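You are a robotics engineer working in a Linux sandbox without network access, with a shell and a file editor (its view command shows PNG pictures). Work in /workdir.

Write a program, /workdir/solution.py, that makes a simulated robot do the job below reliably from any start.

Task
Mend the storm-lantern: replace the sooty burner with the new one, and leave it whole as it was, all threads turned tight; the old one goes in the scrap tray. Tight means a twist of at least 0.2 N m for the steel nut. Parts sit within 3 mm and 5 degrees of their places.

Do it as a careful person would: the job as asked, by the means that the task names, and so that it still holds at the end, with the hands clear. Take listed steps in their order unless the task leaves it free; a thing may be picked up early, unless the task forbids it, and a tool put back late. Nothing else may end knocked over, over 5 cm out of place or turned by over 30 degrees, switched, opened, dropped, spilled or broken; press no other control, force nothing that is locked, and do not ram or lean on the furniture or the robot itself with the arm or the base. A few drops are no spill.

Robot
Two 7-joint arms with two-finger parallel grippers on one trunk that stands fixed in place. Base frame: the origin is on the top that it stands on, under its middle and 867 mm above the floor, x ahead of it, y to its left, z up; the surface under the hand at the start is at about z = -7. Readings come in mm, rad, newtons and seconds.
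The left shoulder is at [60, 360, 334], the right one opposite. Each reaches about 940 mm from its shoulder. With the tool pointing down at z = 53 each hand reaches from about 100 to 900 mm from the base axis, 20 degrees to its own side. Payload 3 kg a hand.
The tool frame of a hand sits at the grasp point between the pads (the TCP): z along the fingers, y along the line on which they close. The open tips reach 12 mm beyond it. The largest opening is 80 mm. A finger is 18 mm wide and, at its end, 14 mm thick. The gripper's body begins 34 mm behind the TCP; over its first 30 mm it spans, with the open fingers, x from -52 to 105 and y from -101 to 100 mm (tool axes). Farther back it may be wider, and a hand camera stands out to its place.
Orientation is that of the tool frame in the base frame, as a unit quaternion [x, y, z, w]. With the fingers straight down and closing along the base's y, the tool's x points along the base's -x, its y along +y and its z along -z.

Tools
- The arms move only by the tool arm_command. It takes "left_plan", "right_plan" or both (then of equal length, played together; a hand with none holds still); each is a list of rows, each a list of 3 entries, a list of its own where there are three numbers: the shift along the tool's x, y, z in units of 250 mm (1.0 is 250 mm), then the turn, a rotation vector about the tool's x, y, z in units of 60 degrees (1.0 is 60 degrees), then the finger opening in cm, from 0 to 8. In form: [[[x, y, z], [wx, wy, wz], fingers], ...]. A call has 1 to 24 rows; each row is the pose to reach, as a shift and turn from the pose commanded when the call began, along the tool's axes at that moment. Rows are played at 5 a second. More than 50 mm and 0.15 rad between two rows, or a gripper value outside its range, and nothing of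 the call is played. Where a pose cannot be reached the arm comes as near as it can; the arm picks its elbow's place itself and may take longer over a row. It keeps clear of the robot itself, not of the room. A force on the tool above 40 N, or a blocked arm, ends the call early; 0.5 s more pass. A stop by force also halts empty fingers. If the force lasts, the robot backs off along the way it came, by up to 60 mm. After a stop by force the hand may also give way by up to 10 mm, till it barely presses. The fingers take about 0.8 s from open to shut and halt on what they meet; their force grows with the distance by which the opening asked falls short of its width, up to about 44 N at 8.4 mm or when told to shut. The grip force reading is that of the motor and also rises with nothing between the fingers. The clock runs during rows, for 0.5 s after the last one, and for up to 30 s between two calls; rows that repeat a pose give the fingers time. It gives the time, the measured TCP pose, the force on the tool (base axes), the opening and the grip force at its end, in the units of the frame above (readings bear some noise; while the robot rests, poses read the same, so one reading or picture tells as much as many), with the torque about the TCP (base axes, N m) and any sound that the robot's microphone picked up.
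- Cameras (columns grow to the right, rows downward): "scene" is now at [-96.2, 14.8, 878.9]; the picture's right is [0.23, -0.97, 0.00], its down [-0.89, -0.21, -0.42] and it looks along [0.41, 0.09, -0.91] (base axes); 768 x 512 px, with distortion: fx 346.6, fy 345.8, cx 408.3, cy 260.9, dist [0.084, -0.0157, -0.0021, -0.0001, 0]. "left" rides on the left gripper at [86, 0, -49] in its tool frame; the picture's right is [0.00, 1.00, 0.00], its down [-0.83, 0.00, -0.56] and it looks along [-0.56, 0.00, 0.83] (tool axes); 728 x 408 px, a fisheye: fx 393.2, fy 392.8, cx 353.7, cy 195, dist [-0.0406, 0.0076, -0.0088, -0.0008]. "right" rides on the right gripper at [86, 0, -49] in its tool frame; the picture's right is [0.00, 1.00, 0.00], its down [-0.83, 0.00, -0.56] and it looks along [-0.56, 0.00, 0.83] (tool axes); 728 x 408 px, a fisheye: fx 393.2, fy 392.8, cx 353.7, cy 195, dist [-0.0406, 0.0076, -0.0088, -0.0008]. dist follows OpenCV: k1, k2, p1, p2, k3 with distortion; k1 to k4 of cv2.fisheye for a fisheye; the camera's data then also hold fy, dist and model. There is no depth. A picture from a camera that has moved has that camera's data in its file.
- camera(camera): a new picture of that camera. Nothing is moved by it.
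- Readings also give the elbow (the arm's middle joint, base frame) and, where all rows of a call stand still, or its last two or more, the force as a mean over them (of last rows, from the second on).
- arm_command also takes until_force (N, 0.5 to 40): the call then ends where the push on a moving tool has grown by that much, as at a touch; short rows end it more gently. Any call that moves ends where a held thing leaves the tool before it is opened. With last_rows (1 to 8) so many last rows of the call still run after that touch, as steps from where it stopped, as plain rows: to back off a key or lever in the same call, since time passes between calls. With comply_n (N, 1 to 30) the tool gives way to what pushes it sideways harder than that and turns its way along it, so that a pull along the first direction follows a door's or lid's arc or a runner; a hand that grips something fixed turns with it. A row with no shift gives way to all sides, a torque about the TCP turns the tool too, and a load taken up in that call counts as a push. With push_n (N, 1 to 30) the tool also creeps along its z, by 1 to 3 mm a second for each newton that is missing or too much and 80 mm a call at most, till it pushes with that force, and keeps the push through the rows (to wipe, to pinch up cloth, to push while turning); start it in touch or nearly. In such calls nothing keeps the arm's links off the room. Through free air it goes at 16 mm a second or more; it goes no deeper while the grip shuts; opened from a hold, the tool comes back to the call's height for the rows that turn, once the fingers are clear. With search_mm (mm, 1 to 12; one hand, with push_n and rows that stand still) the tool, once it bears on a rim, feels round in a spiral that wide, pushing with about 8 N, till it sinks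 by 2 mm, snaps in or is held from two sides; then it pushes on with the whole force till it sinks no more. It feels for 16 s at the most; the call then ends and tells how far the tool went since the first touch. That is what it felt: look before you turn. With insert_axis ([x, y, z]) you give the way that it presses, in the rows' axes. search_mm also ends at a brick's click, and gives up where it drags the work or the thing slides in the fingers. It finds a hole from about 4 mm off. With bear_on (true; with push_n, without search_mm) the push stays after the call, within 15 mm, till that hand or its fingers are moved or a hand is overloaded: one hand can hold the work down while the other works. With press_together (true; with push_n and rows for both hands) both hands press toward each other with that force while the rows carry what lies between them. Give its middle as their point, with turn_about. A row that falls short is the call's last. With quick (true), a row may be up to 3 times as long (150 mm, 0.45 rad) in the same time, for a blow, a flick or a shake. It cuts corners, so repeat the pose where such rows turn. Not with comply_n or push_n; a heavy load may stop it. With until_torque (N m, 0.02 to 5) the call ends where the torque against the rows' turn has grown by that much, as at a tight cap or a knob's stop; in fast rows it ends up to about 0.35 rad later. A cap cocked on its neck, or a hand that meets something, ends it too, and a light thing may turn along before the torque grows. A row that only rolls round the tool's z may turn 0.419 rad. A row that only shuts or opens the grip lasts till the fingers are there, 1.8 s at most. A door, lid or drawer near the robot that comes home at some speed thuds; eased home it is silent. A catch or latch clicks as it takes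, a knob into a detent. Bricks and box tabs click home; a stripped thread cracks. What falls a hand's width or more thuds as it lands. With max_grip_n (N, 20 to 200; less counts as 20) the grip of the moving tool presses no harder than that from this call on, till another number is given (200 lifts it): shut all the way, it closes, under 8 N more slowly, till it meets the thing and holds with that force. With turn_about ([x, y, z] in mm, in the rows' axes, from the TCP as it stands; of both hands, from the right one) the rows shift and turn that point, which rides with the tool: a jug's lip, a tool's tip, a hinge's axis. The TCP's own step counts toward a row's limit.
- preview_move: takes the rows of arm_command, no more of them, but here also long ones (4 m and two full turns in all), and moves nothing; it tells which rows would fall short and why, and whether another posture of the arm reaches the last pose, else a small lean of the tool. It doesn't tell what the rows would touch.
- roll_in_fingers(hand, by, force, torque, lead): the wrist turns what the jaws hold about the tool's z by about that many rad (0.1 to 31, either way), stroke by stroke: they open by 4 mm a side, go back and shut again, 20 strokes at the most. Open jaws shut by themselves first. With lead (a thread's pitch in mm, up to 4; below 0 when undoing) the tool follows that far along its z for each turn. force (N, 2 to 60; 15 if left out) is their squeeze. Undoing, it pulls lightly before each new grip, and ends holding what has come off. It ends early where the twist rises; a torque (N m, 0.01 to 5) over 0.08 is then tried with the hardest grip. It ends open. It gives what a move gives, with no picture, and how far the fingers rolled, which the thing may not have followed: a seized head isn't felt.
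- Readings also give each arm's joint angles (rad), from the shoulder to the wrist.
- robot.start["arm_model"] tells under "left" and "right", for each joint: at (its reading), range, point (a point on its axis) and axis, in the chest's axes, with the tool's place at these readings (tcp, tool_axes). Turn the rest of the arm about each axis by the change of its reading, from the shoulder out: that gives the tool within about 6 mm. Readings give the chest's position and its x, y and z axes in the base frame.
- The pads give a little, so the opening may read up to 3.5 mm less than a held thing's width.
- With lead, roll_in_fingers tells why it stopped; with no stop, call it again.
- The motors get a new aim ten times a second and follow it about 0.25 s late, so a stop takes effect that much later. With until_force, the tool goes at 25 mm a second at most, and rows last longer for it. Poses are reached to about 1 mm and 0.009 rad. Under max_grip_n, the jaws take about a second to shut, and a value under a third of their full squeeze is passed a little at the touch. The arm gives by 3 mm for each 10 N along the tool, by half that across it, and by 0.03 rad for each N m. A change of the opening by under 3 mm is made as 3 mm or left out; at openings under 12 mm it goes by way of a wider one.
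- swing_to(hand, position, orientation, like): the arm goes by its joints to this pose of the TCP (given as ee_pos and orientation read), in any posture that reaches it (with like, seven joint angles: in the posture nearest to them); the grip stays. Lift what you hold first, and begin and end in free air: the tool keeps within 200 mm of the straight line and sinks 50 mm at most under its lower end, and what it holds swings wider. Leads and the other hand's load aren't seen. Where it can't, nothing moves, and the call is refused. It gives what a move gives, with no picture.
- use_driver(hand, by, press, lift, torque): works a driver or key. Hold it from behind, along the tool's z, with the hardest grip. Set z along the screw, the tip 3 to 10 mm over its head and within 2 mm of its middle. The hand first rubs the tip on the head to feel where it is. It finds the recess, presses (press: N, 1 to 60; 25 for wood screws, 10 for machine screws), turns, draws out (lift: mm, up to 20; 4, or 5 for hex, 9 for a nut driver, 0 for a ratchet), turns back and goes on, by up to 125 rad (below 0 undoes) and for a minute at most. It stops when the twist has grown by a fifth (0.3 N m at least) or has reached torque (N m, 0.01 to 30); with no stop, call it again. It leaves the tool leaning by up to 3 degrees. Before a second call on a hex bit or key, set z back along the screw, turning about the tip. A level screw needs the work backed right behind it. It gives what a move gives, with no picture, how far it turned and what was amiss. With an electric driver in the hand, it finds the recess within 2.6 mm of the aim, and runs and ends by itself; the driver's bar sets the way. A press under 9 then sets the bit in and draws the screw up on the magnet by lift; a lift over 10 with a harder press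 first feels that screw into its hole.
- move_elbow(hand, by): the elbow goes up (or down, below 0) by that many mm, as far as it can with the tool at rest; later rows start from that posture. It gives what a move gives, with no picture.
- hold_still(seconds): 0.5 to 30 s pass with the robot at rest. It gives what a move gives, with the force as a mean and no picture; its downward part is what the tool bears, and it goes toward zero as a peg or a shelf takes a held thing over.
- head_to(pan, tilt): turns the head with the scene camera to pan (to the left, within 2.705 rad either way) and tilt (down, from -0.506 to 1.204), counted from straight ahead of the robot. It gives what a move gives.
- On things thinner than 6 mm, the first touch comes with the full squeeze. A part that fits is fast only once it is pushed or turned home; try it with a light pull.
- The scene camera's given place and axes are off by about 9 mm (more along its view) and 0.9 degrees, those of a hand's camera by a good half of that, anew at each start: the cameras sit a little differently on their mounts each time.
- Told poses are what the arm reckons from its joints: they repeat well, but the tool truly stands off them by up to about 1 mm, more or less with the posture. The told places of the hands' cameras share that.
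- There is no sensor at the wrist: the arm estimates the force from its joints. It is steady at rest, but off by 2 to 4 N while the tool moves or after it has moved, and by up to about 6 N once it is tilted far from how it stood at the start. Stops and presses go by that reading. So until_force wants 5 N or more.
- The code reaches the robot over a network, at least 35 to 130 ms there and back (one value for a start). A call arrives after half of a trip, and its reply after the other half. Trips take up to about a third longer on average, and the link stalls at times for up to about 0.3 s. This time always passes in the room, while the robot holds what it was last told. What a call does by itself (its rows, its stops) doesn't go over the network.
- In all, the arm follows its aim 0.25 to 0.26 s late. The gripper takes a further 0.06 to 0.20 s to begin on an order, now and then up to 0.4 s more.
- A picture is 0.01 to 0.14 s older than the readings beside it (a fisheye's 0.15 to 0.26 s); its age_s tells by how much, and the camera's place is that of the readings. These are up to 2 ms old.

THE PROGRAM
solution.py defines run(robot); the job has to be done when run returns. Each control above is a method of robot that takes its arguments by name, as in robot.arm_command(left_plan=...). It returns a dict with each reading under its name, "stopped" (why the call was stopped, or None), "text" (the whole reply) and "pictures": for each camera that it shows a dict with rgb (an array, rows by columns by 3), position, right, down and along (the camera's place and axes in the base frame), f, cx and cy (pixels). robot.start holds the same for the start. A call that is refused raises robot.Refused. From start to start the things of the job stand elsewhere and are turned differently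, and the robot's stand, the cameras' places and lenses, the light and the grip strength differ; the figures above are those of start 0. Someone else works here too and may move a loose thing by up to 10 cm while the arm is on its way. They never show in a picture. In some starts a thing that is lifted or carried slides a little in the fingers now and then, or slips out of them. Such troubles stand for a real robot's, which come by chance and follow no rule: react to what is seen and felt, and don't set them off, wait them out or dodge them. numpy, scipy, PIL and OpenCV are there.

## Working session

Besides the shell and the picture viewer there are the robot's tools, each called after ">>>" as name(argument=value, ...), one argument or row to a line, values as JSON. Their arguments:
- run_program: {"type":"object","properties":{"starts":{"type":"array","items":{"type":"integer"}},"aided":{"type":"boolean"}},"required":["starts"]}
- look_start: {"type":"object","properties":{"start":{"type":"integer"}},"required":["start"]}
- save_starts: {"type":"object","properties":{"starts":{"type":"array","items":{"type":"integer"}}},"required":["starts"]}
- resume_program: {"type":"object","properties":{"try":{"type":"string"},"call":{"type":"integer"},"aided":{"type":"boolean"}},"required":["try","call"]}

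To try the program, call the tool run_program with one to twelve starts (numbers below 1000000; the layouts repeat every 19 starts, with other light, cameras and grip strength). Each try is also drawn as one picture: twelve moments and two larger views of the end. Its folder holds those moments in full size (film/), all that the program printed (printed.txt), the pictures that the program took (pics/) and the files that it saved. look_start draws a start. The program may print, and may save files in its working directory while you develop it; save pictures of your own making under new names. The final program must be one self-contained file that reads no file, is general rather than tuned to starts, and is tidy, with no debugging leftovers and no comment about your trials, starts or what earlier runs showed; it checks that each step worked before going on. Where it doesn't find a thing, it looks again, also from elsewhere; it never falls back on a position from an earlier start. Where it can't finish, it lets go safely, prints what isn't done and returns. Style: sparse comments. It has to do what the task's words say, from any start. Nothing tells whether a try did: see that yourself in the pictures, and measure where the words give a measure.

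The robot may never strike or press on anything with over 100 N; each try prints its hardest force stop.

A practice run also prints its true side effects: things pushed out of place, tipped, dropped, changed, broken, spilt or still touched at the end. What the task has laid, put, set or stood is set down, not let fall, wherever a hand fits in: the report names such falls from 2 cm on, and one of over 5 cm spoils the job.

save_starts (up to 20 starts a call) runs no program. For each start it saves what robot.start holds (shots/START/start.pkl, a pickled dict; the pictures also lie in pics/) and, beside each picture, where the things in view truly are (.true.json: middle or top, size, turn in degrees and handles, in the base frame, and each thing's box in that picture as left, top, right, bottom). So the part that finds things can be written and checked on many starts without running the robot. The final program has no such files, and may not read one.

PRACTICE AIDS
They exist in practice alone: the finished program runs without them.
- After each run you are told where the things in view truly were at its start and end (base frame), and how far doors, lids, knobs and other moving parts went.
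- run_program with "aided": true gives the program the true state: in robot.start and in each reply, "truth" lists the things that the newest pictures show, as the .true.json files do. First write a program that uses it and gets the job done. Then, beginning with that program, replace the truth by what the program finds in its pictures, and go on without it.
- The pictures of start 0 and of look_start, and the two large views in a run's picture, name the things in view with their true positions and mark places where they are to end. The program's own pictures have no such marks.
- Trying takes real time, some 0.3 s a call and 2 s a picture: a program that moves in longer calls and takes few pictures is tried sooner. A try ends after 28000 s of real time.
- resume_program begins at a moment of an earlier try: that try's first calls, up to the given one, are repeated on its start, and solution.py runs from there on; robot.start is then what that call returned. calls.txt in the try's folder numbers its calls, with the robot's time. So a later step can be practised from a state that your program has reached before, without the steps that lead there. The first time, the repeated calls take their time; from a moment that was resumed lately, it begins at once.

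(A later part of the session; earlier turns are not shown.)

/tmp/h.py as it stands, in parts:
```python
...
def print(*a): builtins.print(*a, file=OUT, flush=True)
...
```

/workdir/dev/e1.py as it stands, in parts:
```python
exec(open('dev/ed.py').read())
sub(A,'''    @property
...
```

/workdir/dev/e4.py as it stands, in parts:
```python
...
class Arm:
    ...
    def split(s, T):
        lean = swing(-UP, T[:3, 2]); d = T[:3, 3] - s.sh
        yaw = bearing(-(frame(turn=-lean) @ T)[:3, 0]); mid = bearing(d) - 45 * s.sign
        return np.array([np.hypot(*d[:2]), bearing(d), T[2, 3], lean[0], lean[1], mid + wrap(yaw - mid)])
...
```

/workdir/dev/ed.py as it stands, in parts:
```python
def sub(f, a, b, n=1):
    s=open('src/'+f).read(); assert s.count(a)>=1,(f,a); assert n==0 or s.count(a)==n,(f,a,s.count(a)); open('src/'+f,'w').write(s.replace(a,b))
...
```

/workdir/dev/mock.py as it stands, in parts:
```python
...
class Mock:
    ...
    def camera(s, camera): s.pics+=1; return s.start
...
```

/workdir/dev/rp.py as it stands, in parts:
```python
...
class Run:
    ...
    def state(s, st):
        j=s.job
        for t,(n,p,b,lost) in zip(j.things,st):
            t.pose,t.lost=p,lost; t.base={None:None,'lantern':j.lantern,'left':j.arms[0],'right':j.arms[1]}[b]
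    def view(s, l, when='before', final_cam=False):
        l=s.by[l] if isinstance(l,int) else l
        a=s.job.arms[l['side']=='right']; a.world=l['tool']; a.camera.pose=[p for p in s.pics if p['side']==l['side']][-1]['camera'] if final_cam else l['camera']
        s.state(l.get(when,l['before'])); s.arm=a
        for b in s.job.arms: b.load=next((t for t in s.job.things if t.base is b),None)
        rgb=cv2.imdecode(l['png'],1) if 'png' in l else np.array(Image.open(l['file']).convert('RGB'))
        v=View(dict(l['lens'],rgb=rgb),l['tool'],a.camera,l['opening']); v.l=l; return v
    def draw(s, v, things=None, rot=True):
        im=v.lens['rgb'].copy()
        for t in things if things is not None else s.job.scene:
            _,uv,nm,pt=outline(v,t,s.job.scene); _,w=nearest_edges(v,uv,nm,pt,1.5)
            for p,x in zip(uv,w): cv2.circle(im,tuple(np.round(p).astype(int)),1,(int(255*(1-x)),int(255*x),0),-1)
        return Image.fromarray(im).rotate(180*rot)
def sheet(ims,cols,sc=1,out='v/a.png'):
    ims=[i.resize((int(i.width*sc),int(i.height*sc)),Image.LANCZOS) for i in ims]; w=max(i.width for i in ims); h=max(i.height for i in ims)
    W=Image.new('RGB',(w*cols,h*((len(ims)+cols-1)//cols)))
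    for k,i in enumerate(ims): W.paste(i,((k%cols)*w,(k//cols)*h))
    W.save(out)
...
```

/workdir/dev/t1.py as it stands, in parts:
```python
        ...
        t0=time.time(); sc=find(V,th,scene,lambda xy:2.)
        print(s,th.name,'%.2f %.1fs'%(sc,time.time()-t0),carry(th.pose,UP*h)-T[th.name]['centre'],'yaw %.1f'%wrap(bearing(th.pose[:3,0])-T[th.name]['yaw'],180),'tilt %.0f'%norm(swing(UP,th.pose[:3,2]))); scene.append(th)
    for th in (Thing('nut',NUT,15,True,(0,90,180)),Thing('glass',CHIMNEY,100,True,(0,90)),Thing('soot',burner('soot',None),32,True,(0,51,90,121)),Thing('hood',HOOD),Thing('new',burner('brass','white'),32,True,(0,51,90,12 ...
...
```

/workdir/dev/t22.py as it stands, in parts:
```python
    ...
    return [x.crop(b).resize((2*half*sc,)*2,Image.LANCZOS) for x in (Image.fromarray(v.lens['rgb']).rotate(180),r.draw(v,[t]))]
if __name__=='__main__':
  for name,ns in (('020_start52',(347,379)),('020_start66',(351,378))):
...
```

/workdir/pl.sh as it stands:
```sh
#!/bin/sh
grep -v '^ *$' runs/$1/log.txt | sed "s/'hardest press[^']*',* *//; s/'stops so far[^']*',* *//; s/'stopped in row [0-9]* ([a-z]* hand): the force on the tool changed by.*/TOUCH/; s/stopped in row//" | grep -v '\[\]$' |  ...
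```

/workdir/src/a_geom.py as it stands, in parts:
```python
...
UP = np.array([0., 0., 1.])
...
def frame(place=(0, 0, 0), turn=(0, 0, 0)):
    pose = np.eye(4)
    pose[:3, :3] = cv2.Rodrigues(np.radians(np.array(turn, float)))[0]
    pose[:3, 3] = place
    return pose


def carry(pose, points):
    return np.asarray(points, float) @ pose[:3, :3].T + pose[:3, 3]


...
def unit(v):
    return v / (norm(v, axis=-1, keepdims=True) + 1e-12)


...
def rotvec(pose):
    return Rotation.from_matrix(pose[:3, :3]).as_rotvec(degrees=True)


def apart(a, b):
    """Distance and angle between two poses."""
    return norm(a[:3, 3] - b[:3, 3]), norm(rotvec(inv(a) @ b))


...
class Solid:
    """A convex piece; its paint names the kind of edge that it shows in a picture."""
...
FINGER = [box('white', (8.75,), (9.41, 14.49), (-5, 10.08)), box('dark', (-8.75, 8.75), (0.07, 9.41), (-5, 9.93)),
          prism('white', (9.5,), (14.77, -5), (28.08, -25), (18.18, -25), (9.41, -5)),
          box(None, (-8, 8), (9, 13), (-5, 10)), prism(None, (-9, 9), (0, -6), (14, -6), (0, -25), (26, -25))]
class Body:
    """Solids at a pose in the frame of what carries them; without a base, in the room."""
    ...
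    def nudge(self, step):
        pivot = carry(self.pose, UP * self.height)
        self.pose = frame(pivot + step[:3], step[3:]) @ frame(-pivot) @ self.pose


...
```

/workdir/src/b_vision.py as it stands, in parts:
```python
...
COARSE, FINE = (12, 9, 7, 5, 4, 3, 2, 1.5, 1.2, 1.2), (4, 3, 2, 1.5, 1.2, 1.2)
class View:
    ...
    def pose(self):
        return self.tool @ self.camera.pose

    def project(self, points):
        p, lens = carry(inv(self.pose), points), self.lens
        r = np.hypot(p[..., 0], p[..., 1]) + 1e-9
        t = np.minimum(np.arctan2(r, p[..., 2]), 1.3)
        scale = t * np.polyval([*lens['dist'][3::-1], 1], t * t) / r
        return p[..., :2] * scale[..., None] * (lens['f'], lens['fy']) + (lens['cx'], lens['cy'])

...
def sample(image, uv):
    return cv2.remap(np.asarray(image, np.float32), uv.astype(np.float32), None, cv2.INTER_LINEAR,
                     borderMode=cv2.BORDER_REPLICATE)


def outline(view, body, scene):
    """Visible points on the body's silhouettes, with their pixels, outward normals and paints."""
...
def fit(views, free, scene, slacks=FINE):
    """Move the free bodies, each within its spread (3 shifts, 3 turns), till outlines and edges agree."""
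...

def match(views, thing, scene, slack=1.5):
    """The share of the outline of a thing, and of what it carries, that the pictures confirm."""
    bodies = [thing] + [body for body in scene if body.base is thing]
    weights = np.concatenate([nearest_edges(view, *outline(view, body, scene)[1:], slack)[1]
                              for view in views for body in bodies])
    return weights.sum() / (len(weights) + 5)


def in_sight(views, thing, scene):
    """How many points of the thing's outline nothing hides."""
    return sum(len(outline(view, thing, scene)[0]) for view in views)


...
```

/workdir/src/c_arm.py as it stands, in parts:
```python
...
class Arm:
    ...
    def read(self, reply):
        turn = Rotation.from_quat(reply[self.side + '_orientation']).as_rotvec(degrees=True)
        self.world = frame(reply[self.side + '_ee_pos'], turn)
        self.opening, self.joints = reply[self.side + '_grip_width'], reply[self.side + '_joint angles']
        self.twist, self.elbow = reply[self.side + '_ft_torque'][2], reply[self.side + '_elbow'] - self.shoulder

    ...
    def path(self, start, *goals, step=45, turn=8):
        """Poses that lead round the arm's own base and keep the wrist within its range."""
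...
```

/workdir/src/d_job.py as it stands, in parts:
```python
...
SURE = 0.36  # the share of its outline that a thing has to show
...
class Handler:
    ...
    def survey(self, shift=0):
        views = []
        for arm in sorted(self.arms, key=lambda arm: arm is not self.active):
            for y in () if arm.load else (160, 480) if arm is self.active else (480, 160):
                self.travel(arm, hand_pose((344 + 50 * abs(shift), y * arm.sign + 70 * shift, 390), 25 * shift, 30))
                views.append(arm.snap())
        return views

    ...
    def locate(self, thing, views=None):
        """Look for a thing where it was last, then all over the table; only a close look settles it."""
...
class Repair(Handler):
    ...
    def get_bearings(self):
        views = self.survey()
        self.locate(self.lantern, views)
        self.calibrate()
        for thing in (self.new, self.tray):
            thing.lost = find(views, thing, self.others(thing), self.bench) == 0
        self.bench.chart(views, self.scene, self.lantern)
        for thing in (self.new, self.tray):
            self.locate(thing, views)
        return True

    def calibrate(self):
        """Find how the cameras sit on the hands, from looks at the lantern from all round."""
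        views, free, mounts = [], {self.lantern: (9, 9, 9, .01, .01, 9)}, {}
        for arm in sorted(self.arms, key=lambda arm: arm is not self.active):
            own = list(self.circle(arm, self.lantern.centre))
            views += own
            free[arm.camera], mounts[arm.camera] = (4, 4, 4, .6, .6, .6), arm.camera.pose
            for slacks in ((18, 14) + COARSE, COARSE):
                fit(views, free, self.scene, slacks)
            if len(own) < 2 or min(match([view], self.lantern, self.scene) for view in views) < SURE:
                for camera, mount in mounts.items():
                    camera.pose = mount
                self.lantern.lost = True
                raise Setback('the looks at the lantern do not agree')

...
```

```bash
cd /workdir && ./pl.sh 023_start59 220 | head -30; echo ----; ./pl.sh 023_start54 220 | grep -E 'calibrated|located|Trying' | head -10; echo ---; ./pl.sh 023_start63 220 | grep -E 'calibrated|located|Trying' | head -14; cat dev/t20.py; cat dev/rp.py
```

```text
 5.9 DONE #2 draw_back [] real 4
 10.5 swing r [0.5 -0.5 -1.2 1.9 -0.4 1.4 0.1] [380 -769 449] 
 17.3 swing l [-0.2 -0.5 -0.1 2.3 -0.2 1.8 -0.2] [343 479 420] 
 23.2 swing l [0.5 -0.5 -1.2 1.9 -0.4 1.5 0.1] [379 769 449] 
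 28.5 swing r [-0.2 -0.5 -0.1 2.3 -0.2 1.8 -0.2] [344 -479 420] 
 32.0 find #24 4 s0.49 lantern [234 -165 98] err [-6.4 -1.7 1.2] yaw -130 e0.5
 48.9 swing r [0.5 -0.5 -1.2 1.9 -0.4 1.5 0.1] [379 -769 449] 
 55.7 find #30 1 s0.77 lantern [234 -165 98] err [-3.2 11. 6.4] yaw -130 e0.2
 55.7 located #30 lantern [234 -165 98] err [-3.2 11. 6.4] yaw -130 e0.2 s0.77
 74.9 calibrated [86.7 0. -49.2] [-26.7 -26.8 87.] [86.6 0.2 -48.1] [-26.8 -26.9 87.1] lantern [234 -165 98] err [0.5 -0.8 0.8] yaw -130 e-0.6
Trying again: the looks at the lantern do not agree
 83.1 find #49 1 s0.79 lantern [234 -165 98] err [-2.7 11.1 5.6] yaw -130 e0.1
 83.1 located #49 lantern [234 -165 98] err [-2.7 11.1 5.6] yaw -130 e0.1 s0.79
 95.7 swing l [-0.2 -0.5 -0.1 2.3 -0.2 1.8 -0.3] [343 479 420] 
 101.5 swing l [0.5 -0.5 -1.2 1.9 -0.4 1.4 0.1] [380 769 449] 
 106.8 swing r [-0.2 -0.5 -0.1 2.3 -0.2 1.8 -0.2] [344 -480 420] 
 114.5 find #72 1 s0.67 lantern [234 -165 98] err [4.1 -7. -1.9] yaw -130 e0.5
 114.5 located #72 lantern [234 -165 98] err [4.1 -7. -1.9] yaw -130 e0.5 s0.67
 121.1 swing r [0.9 -0.5 0.2 2.7 -0.2 1.3 -0.5] [237 -134 274] 
 129.3 swing r [0.7 -0.5 0.1 2.7 0.1 0.9 1.2] [307 -99 283] 
 138.1 swing r [0.9 -0.5 -0.1 2.7 -0.1 0.9 -1.8] [306 -99 283] 
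 154.9 swing r [0.5 -0.5 -1.2 1.9 -0.4 1.4 0.1] [380 -769 449] 
 177.8 calibrated [86.7 0. -49.2] [-26.7 -26.8 87.] [86.6 0.2 -48.1] [-26.8 -26.9 87.1] lantern [234 -165 98] err [0.7 -0.9 -0.6] yaw -130 e0.4
Trying again: the looks at the lantern do not agree
 191.6 find #119 1 s0.78 lantern [234 -165 98] err [-2.8 11.3 5.7] yaw -130 e0.3
 191.6 located #119 lantern [234 -165 98] err [-2.8 11.3 5.7] yaw -130 e0.3 s0.78
 204.3 swing l [-0.2 -0.5 -0.1 2.3 -0.2 1.8 -0.2] [344 479 420] 
 210.0 swing l [0.5 -0.5 -1.2 1.9 -0.4 1.4 0.1] [380 770 449] 
 215.3 swing r [-0.2 -0.5 -0.1 2.3 -0.2 1.8 -0.2] [343 -479 420] 
 223.0 find #142 1 s0.69 lantern [234 -165 98] err [3.8 -6.9 -2.] yaw -130 e0.5
----
 51.5 located #30 lantern [293 372 92] err [4.7 2.9 -9.2] yaw -96 e0.5 s0.64
 122.1 calibrated [87.2 -0.2 -48.9] [-27. -26.8 87.] [86.9 0.1 -47.8] [-26.9 -26.8 86.9] lantern [293 372 92] err [0.3 -0.4 0.2] yaw -96 e0.1
Trying again: the looks at the lantern do not agree
 144.7 located #87 lantern [293 372 92] err [4.4 3.3 -9.] yaw -96 e0.5 s0.61
 193.8 located #116 lantern [293 372 92] err [4.5 2.8 -9.4] yaw -96 e0.5 s0.61
 273.3 calibrated [87.2 -0.2 -48.9] [-27. -26.8 87.] [86.9 0.1 -47.8] [-26.9 -26.8 86.9] lantern [293 372 92] err [0.2 -0.3 0.] yaw -96 e0.0
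Trying again: the looks at the lantern do not agree
 295.2 located #179 lantern [293 372 92] err [4.4 3.1 -8.9] yaw -96 e0.5 s0.60
 344.4 located #208 lantern [293 372 92] err [4.6 3.1 -8.3] yaw -96 e0.4 s0.59
 420.5 calibrated [78. 4.1 -47.7] [-26.9 -27. 86.8] [84.3 1.3 -57.3] [-27.5 -26.3 87.3] lantern [293 372 92] err [0. -0.6 -0.1] yaw -96 e0.1
---
 51.8 located #27 lantern [292 -80 95] err [-7.4 12.7 -6.3] yaw -91 e0.9 s0.74
 78.8 calibrated [86.7 -0.1 -49.1] [-26.8 -26.9 87.] [85.4 0.2 -48.9] [-26.8 -26.8 87.1] lantern [292 -80 95] err [-3.4 2.1 -6.8] yaw -91 e2.2
Trying again: the looks at the lantern do not agree
 87.7 located #52 lantern [292 -80 95] err [-7.7 12.9 -6.4] yaw -91 e1.0 s0.74
 118.2 located #75 lantern [292 -80 95] err [-2.8 -5.6 -2.] yaw -91 e-0.1 s0.73
 171.9 calibrated [92.9 0.7 -48.7] [-27.2 -26.9 86.5] [98.6 -4.3 -55.4] [-26.6 -26.6 87.8] lantern [292 -80 95] err [-0.3 -0.2 -0.3] yaw -91 e0.3
 193.2 located #117 new burner [214 108 26] err [0.3 0.2 -1.3] s0.63
 215.5 located #126 scrap tray [363 -280 14] err [2.2 -1. -2.3] yaw -80 e0.9 s0.72
Trying again: the sooty burner left the fingers
 672.1 located #395 sooty burner [291 -80 64] err [0.8 6.9 9.6] tilt 51/0 s0.56
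Trying again: no hand can get at the sooty burner
Trying again: no hand can get at the sooty burner
Trying again: no hand can get at the sooty burner
Trying again: no hand can get at the sooty burner
exec(open('dev/rp.py').read())
for name in sys.argv[1:]:
    r=Run(name); j=r.job
    txt=open(f'runs/{name}/log.txt').read()
    import re
    n0=int(re.search(r'located #(\d+)',txt).group(1)); n1=int(re.search(r'find #(\d+) 4 s\S+ new burner',txt).group(1))
    P=[l for l in r.pics if n0<l['n']<=n1]
    V=[r.view(l,final_cam=True) for l in P]
    r.state(next(l for l in r.pics if l['n']>n1)['before'])
    tr=[x for x in P[-1]['truth'] if x['name']=='red lantern tank'][0]
    scene=[t for t in j.things if t is j.lantern or t.base is j.lantern]
    if len(sys.argv)<3:
      for v,l in zip(V,P):
        a=j.arms[l['side']=='right']; print(l['n'],l['side'],v.tool[:3,3],a.polar(v.tool)[3:],'%.2f'%match([v],j.lantern,scene))
    def show(): print(name,[ (a.camera.pose[:3,3],rotvec(a.camera.pose)) for a in j.arms], carry(j.lantern.world,UP*92.7)-tr['centre'],np.array([match([v],j.lantern,scene) for v in V]).mean().round(3))
    show()
    free={j.lantern:(9,9,9,.01,.01,9),**{a.camera:(4,4,4,.6,.6,.6) for a in j.arms}}
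    t=time.time(); fit(V,free,scene,(18,14)+COARSE); show()
import pickle, glob, sys, time
exec(''.join(open('src/'+f).read() for f in ('a_geom.py','b_vision.py','c_arm.py','d_job.py')))
from PIL import Image, ImageDraw
np.set_printoptions(precision=1, suppress=True, linewidth=200)
class Run:
    def __init__(s, name):
        s.log=pickle.load(open(f'runs/{name}/log.pkl','rb')); s.pics=[l for l in s.log if l['kind']=='pic']
        fs=sorted([f for f in glob.glob(f'runs/{name}/pics/*.png') if '/000_' not in f],key=lambda f:int(f.split('/')[-1].split('_')[0]))
        for l,f in zip(s.pics,fs): l['file']=f
        if len(fs)!=len(s.pics): print('pics',len(fs),len(s.pics))
        class R: start=pickle.load(open('shots/1/start.pkl','rb'))
        s.job=Repair(R); s.by={l['n']:l for l in s.pics}
        for l in s.log:
            if l['kind']=='bench': vars(s.job.bench).update(l)
    def state(s, st):
        j=s.job
        for t,(n,p,b,lost) in zip(j.things,st):
            t.pose,t.lost=p,lost; t.base={None:None,'lantern':j.lantern,'left':j.arms[0],'right':j.arms[1]}[b]
    def view(s, l, when='before', final_cam=False):
        l=s.by[l] if isinstance(l,int) else l
        a=s.job.arms[l['side']=='right']; a.world=l['tool']; a.camera.pose=[p for p in s.pics if p['side']==l['side']][-1]['camera'] if final_cam else l['camera']
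        s.state(l.get(when,l['before'])); s.arm=a
        for b in s.job.arms: b.load=next((t for t in s.job.things if t.base is b),None)
        rgb=cv2.imdecode(l['png'],1) if 'png' in l else np.array(Image.open(l['file']).convert('RGB'))
        v=View(dict(l['lens'],rgb=rgb),l['tool'],a.camera,l['opening']); v.l=l; return v
    def draw(s, v, things=None, rot=True):
        im=v.lens['rgb'].copy()
        for t in things if things is not None else s.job.scene:
            _,uv,nm,pt=outline(v,t,s.job.scene); _,w=nearest_edges(v,uv,nm,pt,1.5)
            for p,x in zip(uv,w): cv2.circle(im,tuple(np.round(p).astype(int)),1,(int(255*(1-x)),int(255*x),0),-1)
        return Image.fromarray(im).rotate(180*rot)
def sheet(ims,cols,sc=1,out='v/a.png'):
    ims=[i.resize((int(i.width*sc),int(i.height*sc)),Image.LANCZOS) for i in ims]; w=max(i.width for i in ims); h=max(i.height for i in ims)
    W=Image.new('RGB',(w*cols,h*((len(ims)+cols-1)//cols)))
    for k,i in enumerate(ims): W.paste(i,((k%cols)*w,(k//cols)*h))
    W.save(out)
def bench_pic(r):
    V=[r.view(l,final_cam=True) for l in r.pics[:4]]; j=r.job
    r.state(next(l for l in r.pics if 'after' in l)['after']); B=j.bench=Bench(); B.chart(V,j.scene,j.lantern); r.B=B
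    im=np.nan_to_num(np.dstack([top_view(V,[v.rgb[...,c] for v in V],B.table) for c in range(3)])); im2=im*.6; im2[...,1]+=(B.bare&(np.abs(B.overhang(GRID))>3))*90
    for p in B.clutter[::-1]:
        i,k=((p[:2]-GRID[0,0])/CELL).astype(int); im2[i:i+2,k:k+2]=(p[2]*.65,0,200)
    return Image.fromarray(np.hstack([im[::-1,::-1],im2[::-1,::-1]]).clip(0,255).astype(np.uint8))
```

```bash
cd /workdir && cat > dev/t25.py <<'E'
exec(open('dev/rp.py').read())
import re
ims=[]
for name in sys.argv[1:]:
    r=Run(name); j=r.job
    txt=open(f'runs/{name}/log.txt').read()
    n0=int(re.search(r'located #(\d+)',txt).group(1)); n1=int(re.search(r'calibrated.*\n(?:Trying.*\n)?.*?#(\d+)',txt).group(1)) if 0 else [int(x) for x in re.findall(r'find #(\d+)',txt[txt.index('calibrated'):])][0]
    P=[l for l in r.pics if n0<l['n']<n1]
    V=[r.view(l) for l in P]
    r.state(P[0]['before'])
    for a in j.arms: a.camera.pose=next(l for l in r.pics if l['side']==a.side)['camera']
    tr=[x for x in P[-1]['truth'] if x['name']=='red lantern tank'][0]
    scene=[t for t in j.things if t is j.lantern or t.base is j.lantern]
    free={j.lantern:(9,9,9,.01,.01,9)}; vs=[]
    for side in dict.fromkeys(l['side'] for l in P):
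        a=j.arms[side=='right']; free[a.camera]=(4,4,4,.6,.6,.6); vs+=[v for v,l in zip(V,P) if l['side']==side]
        for sl in ((18,14)+COARSE,COARSE): fit(vs,free,scene,sl)
        print(name,side,a.camera.pose[:3,3],carry(j.lantern.world,UP*92.7)-tr['centre'],[round(match([v],j.lantern,scene),2) for v in vs],[in_sight([v],j.lantern,scene) for v in vs])
    k=np.argmin([match([v],j.lantern,scene) for v in vs]); ims.append(r.draw(vs[k],scene))
sheet(ims,2)
E
python dev/t25.py 023_start59 023_start54 023_start63
```

```text
023_start59 left [ 90.4   3.5 -44.4] [ 0.5 -0.8  0.8] [np.float64(0.26), np.float64(0.35), np.float64(0.35), np.float64(0.37), np.float64(0.36)] [122, 105, 166, 236, 176]
023_start54 right [ 84.1   1.4 -56.9] [ 0.6 -0.4 -0.4] [np.float64(0.68), np.float64(0.78), np.float64(0.68), np.float64(0.63), np.float64(0.73)] [100, 83, 191, 226, 108]
023_start54 left [ 78.    3.9 -47.8] [ 0.3 -0.4  0.2] [np.float64(0.64), np.float64(0.77), np.float64(0.66), np.float64(0.65), np.float64(0.65), np.float64(0.37), np.float64(0.54), np.float64(0.54), np.float64(0.4), np.float64(0.35)] [102, 83, 192, 228, 109, 67, 307, 358, 36, 161]
023_start63 right [ 87.7  -0.6 -53.6] [-3.4  2.1 -6.8] [np.float64(0.52), np.float64(0.19), np.float64(0.18), np.float64(0.26), np.float64(0.23)] [76, 174, 227, 180, 162]
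```

View /workdir/v/a.png

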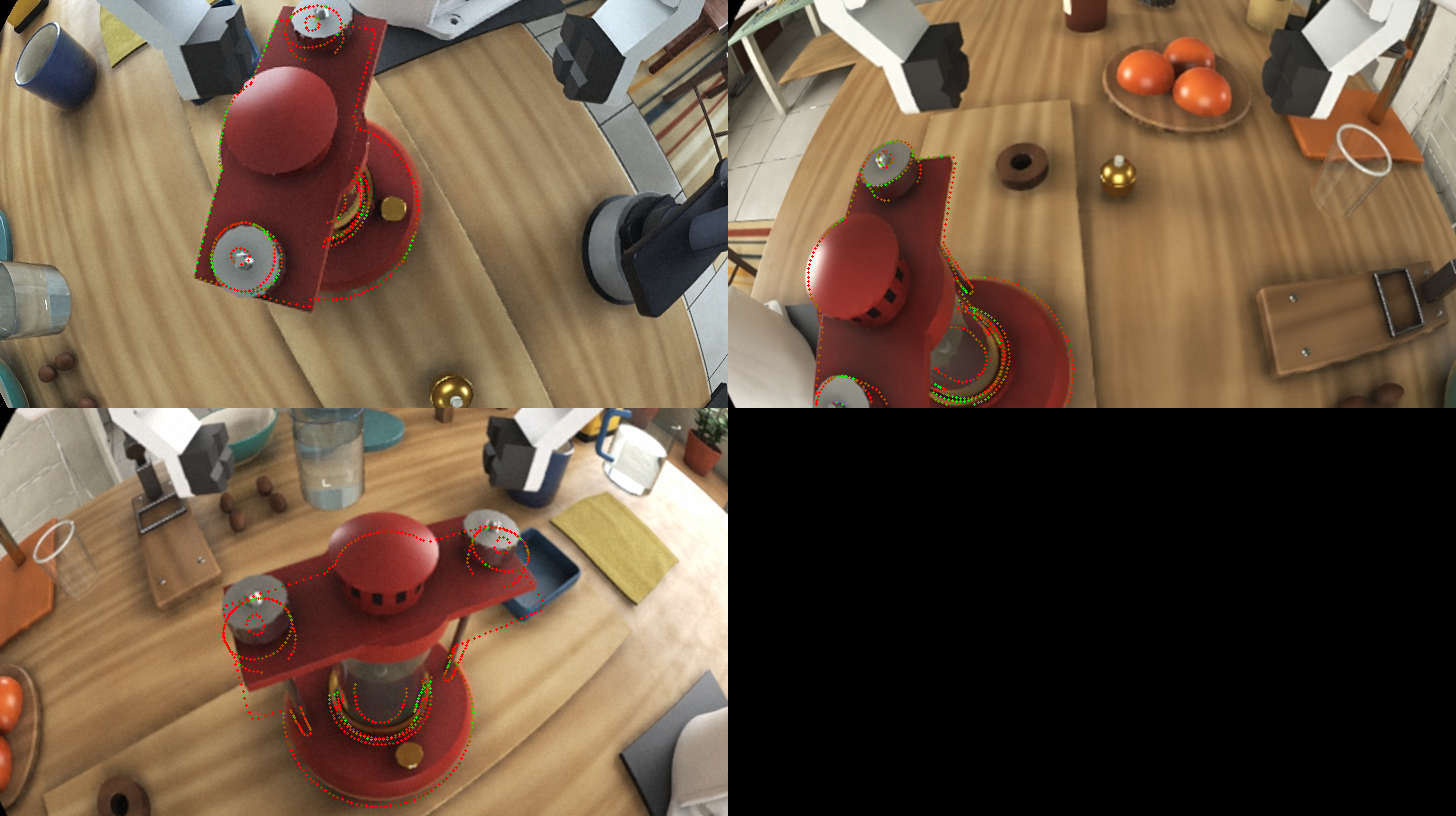

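```bash
cd /workdir && cat > dev/t26.py <<'E'
exec(open('dev/rp.py').read())
import re
def load(name):
    r=Run(name); j=r.job
    txt=open(f'runs/{name}/log.txt').read()
    n0=int(re.search(r'located #(\d+)',txt).group(1)); n1=[int(x) for x in re.findall(r'find #(\d+)',txt[txt.index('calibrated'):])][0]
    ok='new burner' in txt[txt.index('calibrated'):].split('\n')[1]
    P=[l for l in r.pics if n0<l['n']<n1+ok]
    V=[r.view(l) for l in P]
    return r,j,P,V
def go(r,j,P,V,how):
    r.state(P[0]['before'])
    for a in j.arms: a.camera.pose=next(l for l in r.pics if l['side']==a.side)['camera']
    tr=[x for x in P[-1]['truth'] if x['name']=='red lantern tank'][0]
    scene=[t for t in j.things if t is j.lantern or t.base is j.lantern]
    free={j.lantern:(9,9,9,.01,.01,9)}; vs=[]
    for side in dict.fromkeys(l['side'] for l in P):
        a=j.arms[side=='right']; free[a.camera]=(4,4,4,.6,.6,.6); vs+=[v for v,l in zip(V,P) if l['side']==side]
        t=time.time(); how(vs,free,scene)
        print('  ',how.__name__,side,a.camera.pose[:3,3],rotvec(a.camera.pose),carry(j.lantern.world,UP*92.7)-tr['centre'],(100*np.array([match([v],j.lantern,scene) for v in vs])).astype(int),'%.0fs'%(time.time()-t))
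def old(vs,free,scene):
    for sl in ((18,14)+COARSE,COARSE): fit(vs,free,scene,sl)
def nofing(vs,free,scene):
    hands=[v.hand for v in vs]
    blank=[Solid(None,s.points) for s in FINGER]
    for v in vs: v.hand=[Body(blank,b.pose) for b in v.hand]
    fit(vs,free,scene,(30,24,18,18,14,14)+COARSE[:6])
    for v,h in zip(vs,hands): v.hand=h
    fit(vs,free,scene,COARSE)
def wide(vs,free,scene):
    fit(vs,free,scene,(30,24,18,18,14,14)+COARSE[:6])
    fit(vs,free,scene,COARSE)
if __name__=='__main__':
  for name in sys.argv[1:]:
    d=load(name); print(name)
    for how in (nofing,wide): go(*d,how)
E
python dev/t26.py 023_start59 023_start54 023_start63
```

```text
023_start59
   nofing left [ 77.1   7.9 -43.4] [-26.8 -26.3  87.1] [ 1.  -0.7 -0.5] [73 74 74 72 73] 4s
   wide left [ 77.1   8.  -43.4] [-26.8 -26.3  87.2] [ 0.9 -0.7 -0.5] [73 74 74 72 73] 5s
023_start54
   nofing right [ 84.1   1.3 -56.8] [-27.5 -26.2  87.3] [ 0.6 -0.4 -0.5] [67 77 67 62 73] 4s
   nofing left [ 78.    3.9 -47.8] [-26.9 -26.9  86.7] [ 0.3 -0.4  0.2] [63 76 65 64 64 36 54 54 38 35] 8s
   wide right [ 84.1   1.4 -56.9] [-27.5 -26.2  87.3] [ 0.6 -0.4 -0.4] [67 77 67 62 73] 5s
   wide left [ 78.    3.9 -47.8] [-26.9 -26.9  86.7] [ 0.3 -0.4  0.2] [63 76 65 64 65 36 54 54 38 35] 10s
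023_start63
   nofing right [ 98.6  -4.3 -55.5] [-26.6 -26.6  87.8] [-0.2 -0.3 -0. ] [73 67 66 65 69] 4s
   wide right [ 98.6  -4.3 -55.5] [-26.6 -26.6  87.8] [-0.2 -0.3 -0. ] [73 67 66 65 69] 5s
```

```bash
cd /workdir && cat > dev/t27.py <<'E'
__name__='x'
exec(open('dev/t26.py').read())
rng=np.random.default_rng(1)
for name in sys.argv[1:]:
    r,j,P,V=load(name); print(name); go(r,j,P,V,wide)
    scene=[t for t in j.things if t is j.lantern or t.base is j.lantern]
    L=j.lantern.pose
    for side in dict.fromkeys(l['side'] for l in P):
        a=j.arms[side=='right']; vs=[v for v,l in zip(V,P) if l['side']==side]; C=a.camera.pose
        for k in range(4):
            d=np.r_[unit(rng.normal(size=3))*20,rng.normal(size=3)*.7]; out=[]
            for how in (wide,nofing):
                a.camera.pose=C; a.camera.nudge(d); j.lantern.pose=frame(vs[0].tool[:3,:3]@d[:3])@L
                how(vs,{j.lantern:(9,9,9,.01,.01,9),a.camera:(4,4,4,.6,.6,.6)},scene)
                out.append('%s %.1f m%.2f/%.2f'%(how.__name__,apart(C,a.camera.pose)[0],match(vs,j.lantern,scene),match(vs,j.lantern,scene,3)))
            print('    ',side,d[:3],*out); a.camera.pose=C; j.lantern.pose=L
E
(python dev/t27.py 023_start59 023_start54 023_start50 > /tmp/a.txt &  python dev/t27.py 023_start63 023_start57 023_start65 > /tmp/b.txt; wait); cat /tmp/a.txt /tmp/b.txt | cut -c1-150
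```

```text
023_start59
   wide left [ 77.1   8.  -43.4] [-26.8 -26.3  87.2] [ 0.9 -0.7 -0.5] [73 74 74 72 73] 5s
     left [ 7.3 17.3  7. ] wide 23.7 m0.20/0.30 nofing 28.8 m0.35/0.44
     left [-12.3  13.3   8.4] wide 9.4 m0.27/0.39 nofing 7.1 m0.26/0.40
     left [-16.5  -3.6 -10.8] wide 22.9 m0.21/0.31 nofing 21.8 m0.23/0.32
     left [-19.   -6.2   0.2] wide 23.1 m0.21/0.32 nofing 25.7 m0.21/0.32
023_start54
   wide right [ 84.1   1.4 -56.9] [-27.5 -26.2  87.3] [ 0.6 -0.4 -0.4] [67 77 67 62 73] 5s
   wide left [ 78.    3.9 -47.8] [-26.9 -26.9  86.7] [ 0.3 -0.4  0.2] [63 76 65 64 65 36 54 54 38 35] 10s
     right [-16.4 -11.4  -1.1] wide 16.7 m0.19/0.29 nofing 6.1 m0.37/0.53
     right [17.5 -9.2 -3.1] wide 21.1 m0.17/0.26 nofing 24.4 m0.16/0.25
     right [ -5.9 -19.    1.9] wide 20.4 m0.20/0.30 nofing 16.8 m0.19/0.30
     right [ -1.5 -19.8  -2.1] wide 20.6 m0.20/0.30 nofing 20.6 m0.20/0.29
     left [10.6 15.9  5.7] wide 21.2 m0.24/0.38 nofing 9.0 m0.42/0.57
     left [ 10.6 -12.9  11. ] wide 4.5 m0.48/0.62 nofing 0.3 m0.65/0.73
     left [  1.1   5.3 -19.2] wide 0.3 m0.65/0.73 nofing 0.3 m0.65/0.73
     left [  2.6   8.3 -18. ] wide 0.3 m0.65/0.73 nofing 0.3 m0.65/0.73
023_start50
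   wide right [ 78.7   2.9 -49.1] [-26.7 -26.8  87. ] [-0.4  0.1 -0.4] [72 64 71 64 59] 5s
   wide left [ 84.2  -1.2 -38.2] [-27.1 -26.6  86.4] [-0.2 -0.  -0.3] [71 65 71 64 59 74 71 77 76 72] 10s
     right [-14.3  13.3   4.5] wide 27.9 m0.18/0.30 nofing 33.5 m0.32/0.43
     right [-2.4 -9.9 17.2] wide 0.3 m0.66/0.73 nofing 0.3 m0.66/0.73
     right [ 13.7  10.6 -10. ] wide 0.6 m0.66/0.73 nofing 0.3 m0.66/0.73
     right [19.1  5.6 -2.1] wide 16.9 m0.20/0.27 nofing 15.6 m0.21/0.29
     left [ -1.9   0.5 -19.9] wide 0.2 m0.75/0.80 nofing 0.2 m0.75/0.80
     left [-1.8  9.6 17.5] wide 12.9 m0.35/0.48 nofing 0.1 m0.75/0.80
     left [18.6 -1.2 -7.3] wide 12.2 m0.21/0.28 nofing 18.4 m0.21/0.29
     left [  0.9   0.4 -20. ] wide 0.2 m0.75/0.80 nofing 0.2 m0.75/0.80
023_start63
   wide right [ 98.6  -4.3 -55.5] [-26.6 -26.6  87.8] [-0.2 -0.3 -0. ] [73 67 66 65 69] 5s
     right [ 7.3 17.3  7. ] wide 4.7 m0.34/0.51 nofing 0.0 m0.68/0.75
     right [-12.3  13.3   8.4] wide 12.1 m0.32/0.48 nofing 0.0 m0.68/0.75
     right [-16.5  -3.6 -10.8] wide 21.9 m0.23/0.35 nofing 11.0 m0.32/0.47
     right [-19.   -6.2   0.2] wide 18.3 m0.24/0.37 nofing 19.3 m0.25/0.39
023_start57
   wide right [ 79.2   1.  -40. ] [-26.3 -27.1  86.7] [-0.   0.2 -0.3] [70 75 67 66 74] 5s
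   wide left [ 92.5  -2.3 -52. ] [-27.1 -26.6  87.5] [-0.1  0.2 -0.3] [69 74 67 66 74 73 60 63 61 75] 9s
     right [-16.4 -11.4  -1.1] wide 26.5 m0.20/0.30 nofing 26.2 m0.19/0.29
     right [17.5 -9.2 -3.1] wide 24.6 m0.17/0.26 nofing 23.3 m0.21/0.29
     right [ -5.9 -19.    1.9] wide 18.0 m0.17/0.28 nofing 20.6 m0.28/0.39
     right [ -1.5 -19.8  -2.1] wide 26.5 m0.17/0.26 nofing 17.1 m0.21/0.30
     left [10.6 15.9  5.7] wide 20.6 m0.22/0.33 nofing 16.5 m0.33/0.45
     left [ 10.6 -12.9  11. ] wide 8.4 m0.36/0.53 nofing 0.3 m0.67/0.74
     left [  1.1   5.3 -19.2] wide 0.2 m0.67/0.74 nofing 0.1 m0.67/0.74
     left [  2.6   8.3 -18. ] wide 0.2 m0.67/0.74 nofing 0.1 m0.67/0.74
023_start65
   wide right [ 92.1   3.3 -53.7] [-27.4 -26.8  86.7] [-0.1  0.4 -0.8] [71 71 70 64 72] 5s
   wide left [ 82.5  -2.2 -48.9] [-27.3 -26.5  87.2] [-0.3  0.5 -1. ] [70 68 69 63 71 71 67 66 72 70] 10s
     right [-14.3  13.3   4.5] wide 20.4 m0.21/0.33 nofing 20.1 m0.27/0.37
     right [-2.4 -9.9 17.2] wide 0.5 m0.70/0.76 nofing 0.5 m0.70/0.76
     right [ 13.7  10.6 -10. ] wide 0.8 m0.69/0.75 nofing 0.5 m0.70/0.76
     right [19.1  5.6 -2.1] wide 22.7 m0.20/0.26 nofing 20.6 m0.19/0.27
     left [ -1.9   0.5 -19.9] wide 0.1 m0.71/0.76 nofing 0.1 m0.71/0.76
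     left [-1.8  9.6 17.5] wide 4.1 m0.67/0.74 nofing 0.1 m0.71/0.76
     left [18.6 -1.2 -7.3] wide 1.6 m0.68/0.75 nofing 0.1 m0.71/0.76
     left [  0.9   0.4 -20. ] wide 0.1 m0.71/0.76 nofing 0.1 m0.71/0.76
```

```bash
cd /workdir && cp -r src dev/src_023 && cat > dev/t28.py <<'E'
exec(open('dev/rp.py').read())
def seat_camera(views):
    """Shift a camera on its mount to where the outlines of the fingers fit its pictures best."""
    view, shifts = views[0], np.array(list(product(np.arange(-21, 22, 1.5), repeat=3)))
    points, _, normal, paint = map(np.concatenate, zip(*(outline(view, finger, []) for finger in view.hand)))
    uv, score = view.project(points - (shifts @ view.tool[:3, :3].T)[:, None]), -(norm(shifts, axis=1) / 80) ** 2
    for view in views:
        blue = cv2.GaussianBlur(np.log(view.rgb[..., 2] + 12), (0, 0), 2)
        step = sample(blue, uv - 4 * normal) - sample(blue, uv + 4 * normal)
        score += np.tanh(3 * step * np.where(paint == 'white', 1, -1)).mean(1) / len(views)
    view.camera.nudge(np.r_[shifts[score.argmax()], 0, 0, 0])
    return score.max()
import os
seen=set(); E=[]
for d in sorted(glob.glob('runs/0[12]*_start*'))[::-1]:
    name=d[5:]; s=name.split('start')[1]
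    if s in seen or not os.path.exists(d+'/log.pkl') or name=='023_start59': continue
    try:
        r=Run(name); 
        if len(r.pics)<30: continue
        seen.add(s)
        for side in ('left','right'):
            P=[l for l in r.pics[:4] if l['side']==side]; V=[r.view(l) for l in P]; a=r.arm; C=[p for p in r.pics if p['side']==side][-1]['camera']
            e0=apart(C,a.camera.pose)[0]; t=time.time(); sc=seat_camera(V); e1=apart(C,a.camera.pose)[0]
            if e0>.01:
                E.append((e0,e1))
                if e1>4.5 or e0>15: print(name,side,'%.1f -> %.1f'%(e0,e1),(a.camera.pose-C)[:3,3],'%.2f %.1fs'%(sc,time.time()-t))
    except Exception as e: print(name,repr(e)[:60])
E=np.array(E); print(len(E),E.mean(0),E.max(0))
E
python dev/t28.py | tail -40
```

```text
023_start64 left 16.3 -> 1.5 [ 0.7  1.2 -0.6] 0.68 0.6s
023_start63 right 15.4 -> 1.6 [ 0.3 -1.5  0.5] 0.62 0.7s
019_start44 left 15.8 -> 0.9 [ 0.3  0.  -0.9] 0.62 0.7s
015_start4 left 17.4 -> 2.5 [ 0.9  2.2 -0.7] 0.53 0.6s
87 [7.1 1.5] [17.4  3.2]
```

```bash
cd /workdir && cat dev/ed.py && cat > /tmp/e.py <<'E'
exec(open('dev/ed.py').read())
sub(B,'''def match(views, thing, scene, slack=1.5):''','''def seat_camera(views):
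    """Shift a camera on its mount to where the outlines of the fingers fit its pictures best."""
    view, shifts = views[0], np.array(list(product(np.arange(-21, 22, 1.5), repeat=3)))
    points, _, normal, paint = map(np.concatenate, zip(*(outline(view, finger, []) for finger in view.hand)))
    uv, score = view.project(points - (shifts @ view.tool[:3, :3].T)[:, None]), -(norm(shifts, axis=1) / 80) ** 2
    for view in views:
        blue = cv2.GaussianBlur(np.log(view.rgb[..., 2] + 12), (0, 0), 2)
        step = sample(blue, uv - 4 * normal) - sample(blue, uv + 4 * normal)
        score += np.tanh(3 * step * np.where(paint == 'white', 1, -1)).mean(1) / len(views)
    view.camera.nudge(np.r_[shifts[score.argmax()], 0, 0, 0])


def match(views, thing, scene, slack=1.5):''')
sub(D,'''        views = self.survey()
        self.locate(self.lantern, views)
''','''        views = self.survey()
        for arm in self.arms:
            seat_camera([view for view in views if view.camera is arm.camera])
        self.locate(self.lantern, views)
''')
sub(D,'''        views, free, mounts = [], {self.lantern: (9, 9, 9, .01, .01, 9)}, {}
''','''        views, free = [], {self.lantern: (9, 9, 9, .01, .01, 9)}
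''')
sub(D,'''            free[arm.camera], mounts[arm.camera] = (4, 4, 4, .6, .6, .6), arm.camera.pose
            for slacks in ((18, 14) + COARSE, COARSE):
                fit(views, free, self.scene, slacks)
            if len(own) < 2 or min(match([view], self.lantern, self.scene) for view in views) < SURE:
                for camera, mount in mounts.items():
                    camera.pose = mount
                self.lantern.lost = True
''','''            free[arm.camera] = 4, 4, 4, .6, .6, .6
            for slacks in ((24, 18, 14) + COARSE, COARSE):
                fit(views, free, self.scene, slacks)
            if len(own) < 2 or match(own, self.lantern, self.scene) < SURE:
''')
E
python /tmp/e.py; ./pl.sh 023_start63 230 | sed -n '/DROP/,$p' | head -60
```

```text
def sub(f, a, b, n=1):
    s=open('src/'+f).read(); assert s.count(a)>=1,(f,a); assert n==0 or s.count(a)==n,(f,a,s.count(a)); open('src/'+f,'w').write(s.replace(a,b))
def block(f, start, end, new):
    s=open('src/'+f).read(); i=s.index(start); j=s.index(end,i+1) if end else len(s); open('src/'+f,'w').write(s[:i]+new+s[j:])
A,B,C,D='a_geom.py','b_vision.py','c_arm.py','d_job.py'
 659.6 DROP sooty burner [291.9 -80. 102.6]
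Trying again: the sooty burner left the fingers
 667.3 find #393 1 s0.61 sooty burner [291 -80 64] err [0.9 -1.7 0.2]
 672.1 find #395 1 s0.56 sooty burner [291 -80 64] err [0.8 6.9 9.6] tilt 51/0
 672.1 located #395 sooty burner [291 -80 64] err [0.8 6.9 9.6] tilt 51/0 s0.56
 682.7 watch #399 l chimney [259 -200 58] err [0.4 -0.2 -1.1] s0.65
 688.9 grip #402 l [259.5 -199.8 102.8] off [-0. 0.4 -0.1] yaw -156 lean 0 w 55.3 gf 16.9 f [-2.7 0.4 1.1] elb 577 chimney [259 -200 58] err [0.4 -0.2 -1.1]
 694.2 watch #405 l chimney [259 -201 128] err [0.8 0.5 -0.2] s0.58 rel [-0.3 0.1 -0.5]
 701.5 #407 left [261. -200.2 102.5] f [0.5, 1.6, 0.3] [TOUCH
 704.2 watch #410 l chimney [259 -200 58] err [1.2 0.1 -0.5] s0.65
Trying again: no hand can get at the sooty burner
 708.8 watch #412 l chimney [259 -200 58] err [1.2 0.2 -0.7] s0.66
 716.4 grip #417 l [259.8 -199.8 103.2] off [-0.3 0. -0.1] yaw -156 lean 0 w 55.1 gf 17.3 f [0.3 0.6 1.5] elb 577 chimney [259 -200 58] err [1.2 0.2 -0.7]
 721.7 watch #420 l chimney [259 -200 127] err [0.9 0.8 0.2] tilt 1/0 s0.53 rel [1. 0.6 -0.7]
 728.9 #422 left [259.2 -200.4 103.1] f [-0.2, -0.6, -0.2] [TOUCH
 731.7 watch #425 l chimney [259 -201 58] err [0.4 0.3 -0.5] s0.66
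Trying again: no hand can get at the sooty burner
 736.6 watch #427 l chimney [259 -201 58] err [0.4 0.4 -0.2] s0.65
 744.6 grip #432 l [258.7 -200.4 103.3] off [-0.7 0.1 -0.5] yaw -156 lean 0 w 55.8 gf 17.7 f [0.3 -0.1 1.9] elb 577 chimney [259 -201 58] err [0.4 0.4 -0.2]
 749.9 watch #435 l chimney [259 -200 126] err [0.7 0.2 0.1] s0.57 rel [0.8 -0. -0.1]
 757.2 #437 left [258.6 -201.2 103.3] f [0.1, 0.0, 0.4] [TOUCH
 760.0 watch #440 l chimney [258 -201 58] err [1.3 0. -0.6] s0.65
Trying again: no hand can get at the sooty burner
 764.5 watch #442 l chimney [258 -201 58] err [1.1 0. -0.6] s0.66
 772.2 grip #447 l [258.5 -201.2 103.1] off [-0.7 -0.2 -0.3] yaw -156 lean 0 w 56.0 gf 17.7 f [0.7 -0.2 0.6] elb 577 chimney [258 -201 58] err [1.1 0. -0.6]
 777.5 watch #450 l chimney [259 -201 127] err [0.5 0.8 -0.6] s0.57 rel [0.4 0. -0.1]
 785.0 #452 left [259.2 -200.7 102.9] f [1.0, 0.8, 0.0] [TOUCH
 787.7 watch #455 l chimney [259 -201 58] err [0.8 1. -0.9] s0.66
Trying again: no hand can get at the sooty burner
 792.3 watch #457 l chimney [259 -201 58] err [1. 0.6 -0.4] s0.65
 800.1 grip #462 l [259.2 -199.4 103.1] off [-0.8 1. -0.5] yaw -156 lean 0 w 55.6 gf 17.4 f [0.7 0.1 1.2] elb 577 chimney [258 -200 58] err [2. -0.4 -0.4]
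 805.1 watch #465 l chimney [258 -201 127] err [0.8 0.8 0.2] s0.55 rel [-0.4 0. -0.6]
 812.2 #467 left [260.6 -199.2 103.] f [-0.4, -1.6, 1.2] [TOUCH
 814.7 watch #470 l chimney [260 -199 58] err [0.4 -0.1 -0.6] s0.65
Trying again: no hand can get at the sooty burner
 823.4 watch #475 l chimney [260 -199 58] err [-0.1 0.3 -0.6] s0.54
 831.3 grip #480 l [259.6 -198.8 103.1] off [-0.2 -0. -0.3] yaw -78 lean 0 w 54.7 gf 16.7 f [0.2 -1.3 2.1] elb 576 chimney [259 -199 58] err [0.9 0.3 -0.6]
 841.0 watch #486 l chimney [259 -201 127] err [0.7 0.8 -0.5] s0.59 rel [-0.4 -0.1 -0.1]
 848.4 #488 left [259.8 -200.1 103.] f [-0.4, -1.0, 1.5] [TOUCH
 850.9 watch #491 l chimney [259 -201 58] err [0.3 0.5 -0.6] s0.66
Trying again: no hand can get at the sooty burner
 855.6 watch #493 l chimney [259 -201 58] err [0.8 0.8 0.6] s0.65
 863.4 grip #498 l [259.7 -200.4 104.7] off [-0.2 -0.2 0.1] yaw -156 lean 0 w 55.4 gf 17.5 f [0.1 0.3 0.] elb 578 chimney [259 -201 58] err [0.8 0.8 0.6]
 868.1 watch #501 l chimney [259 -201 126] err [0.5 1. 0.] s0.59 rel [-0.2 0.1 1.2]
 875.3 #503 left [260.5 -200.1 104.3] f [-1.3, 3.2, 0.4] [TOUCH
 877.8 watch #506 l chimney [260 -200 58] err [0.5 0.4 -0.3] s0.66
Trying again: no hand can get at the sooty burner
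 886.6 watch #511 l chimney [260 -200 58] err [0.1 0.8 -0.5] s0.53
 892.4 grip #514 l [260.1 -199.8 103.6] off [-0. -0.5 0.1] yaw -78 lean 0 w 56.0 gf 17.2 f [0.5 0.8 -0.8] elb 576 chimney [260 -200 58] err [0.1 0.8 -0.5]
 902.2 watch #520 l chimney [259 -201 127] err [0.1 0.3 -0.6] s0.57 rel [0. 0. 0.3]
 909.2 #522 left [259.2 -200.7 103.2] f [-0.5, -0.7, 1.3] [TOUCH
 911.8 watch #525 l chimney [259 -201 58] err [-0. 0.3 -0.5] s0.66
Trying again: no hand can get at the sooty burner
 916.4 watch #527 l chimney [259 -201 58] err [-0.5 0.5 0.3] s0.65
 924.1 grip #532 l [258.5 -200.7 104.4] off [-0.2 -0.2 0.1] yaw -156 lean 0 w 56.0 gf 16.9 f [-0.2 0.7 0.2] elb 577 chimney [258 -201 58] err [0.5 0.5 0.3]
 928.9 watch #535 l chimney [259 -200 127] err [0.9 0.1 -0.4] s0.60 rel [0.6 -0.1 1.]
 936.0 #537 left [259.8 -200.4 104.3] f [0.0, 1.3, 2.4] [TOUCH
 938.7 watch #540 l chimney [260 -201 58] err [0.2 0.9 -0.1] s0.66
Trying again: no hand can get at the sooty burner
 947.2 watch #545 l chimney [260 -201 58] err [-0.2 1.4 -0.4] s0.54
```

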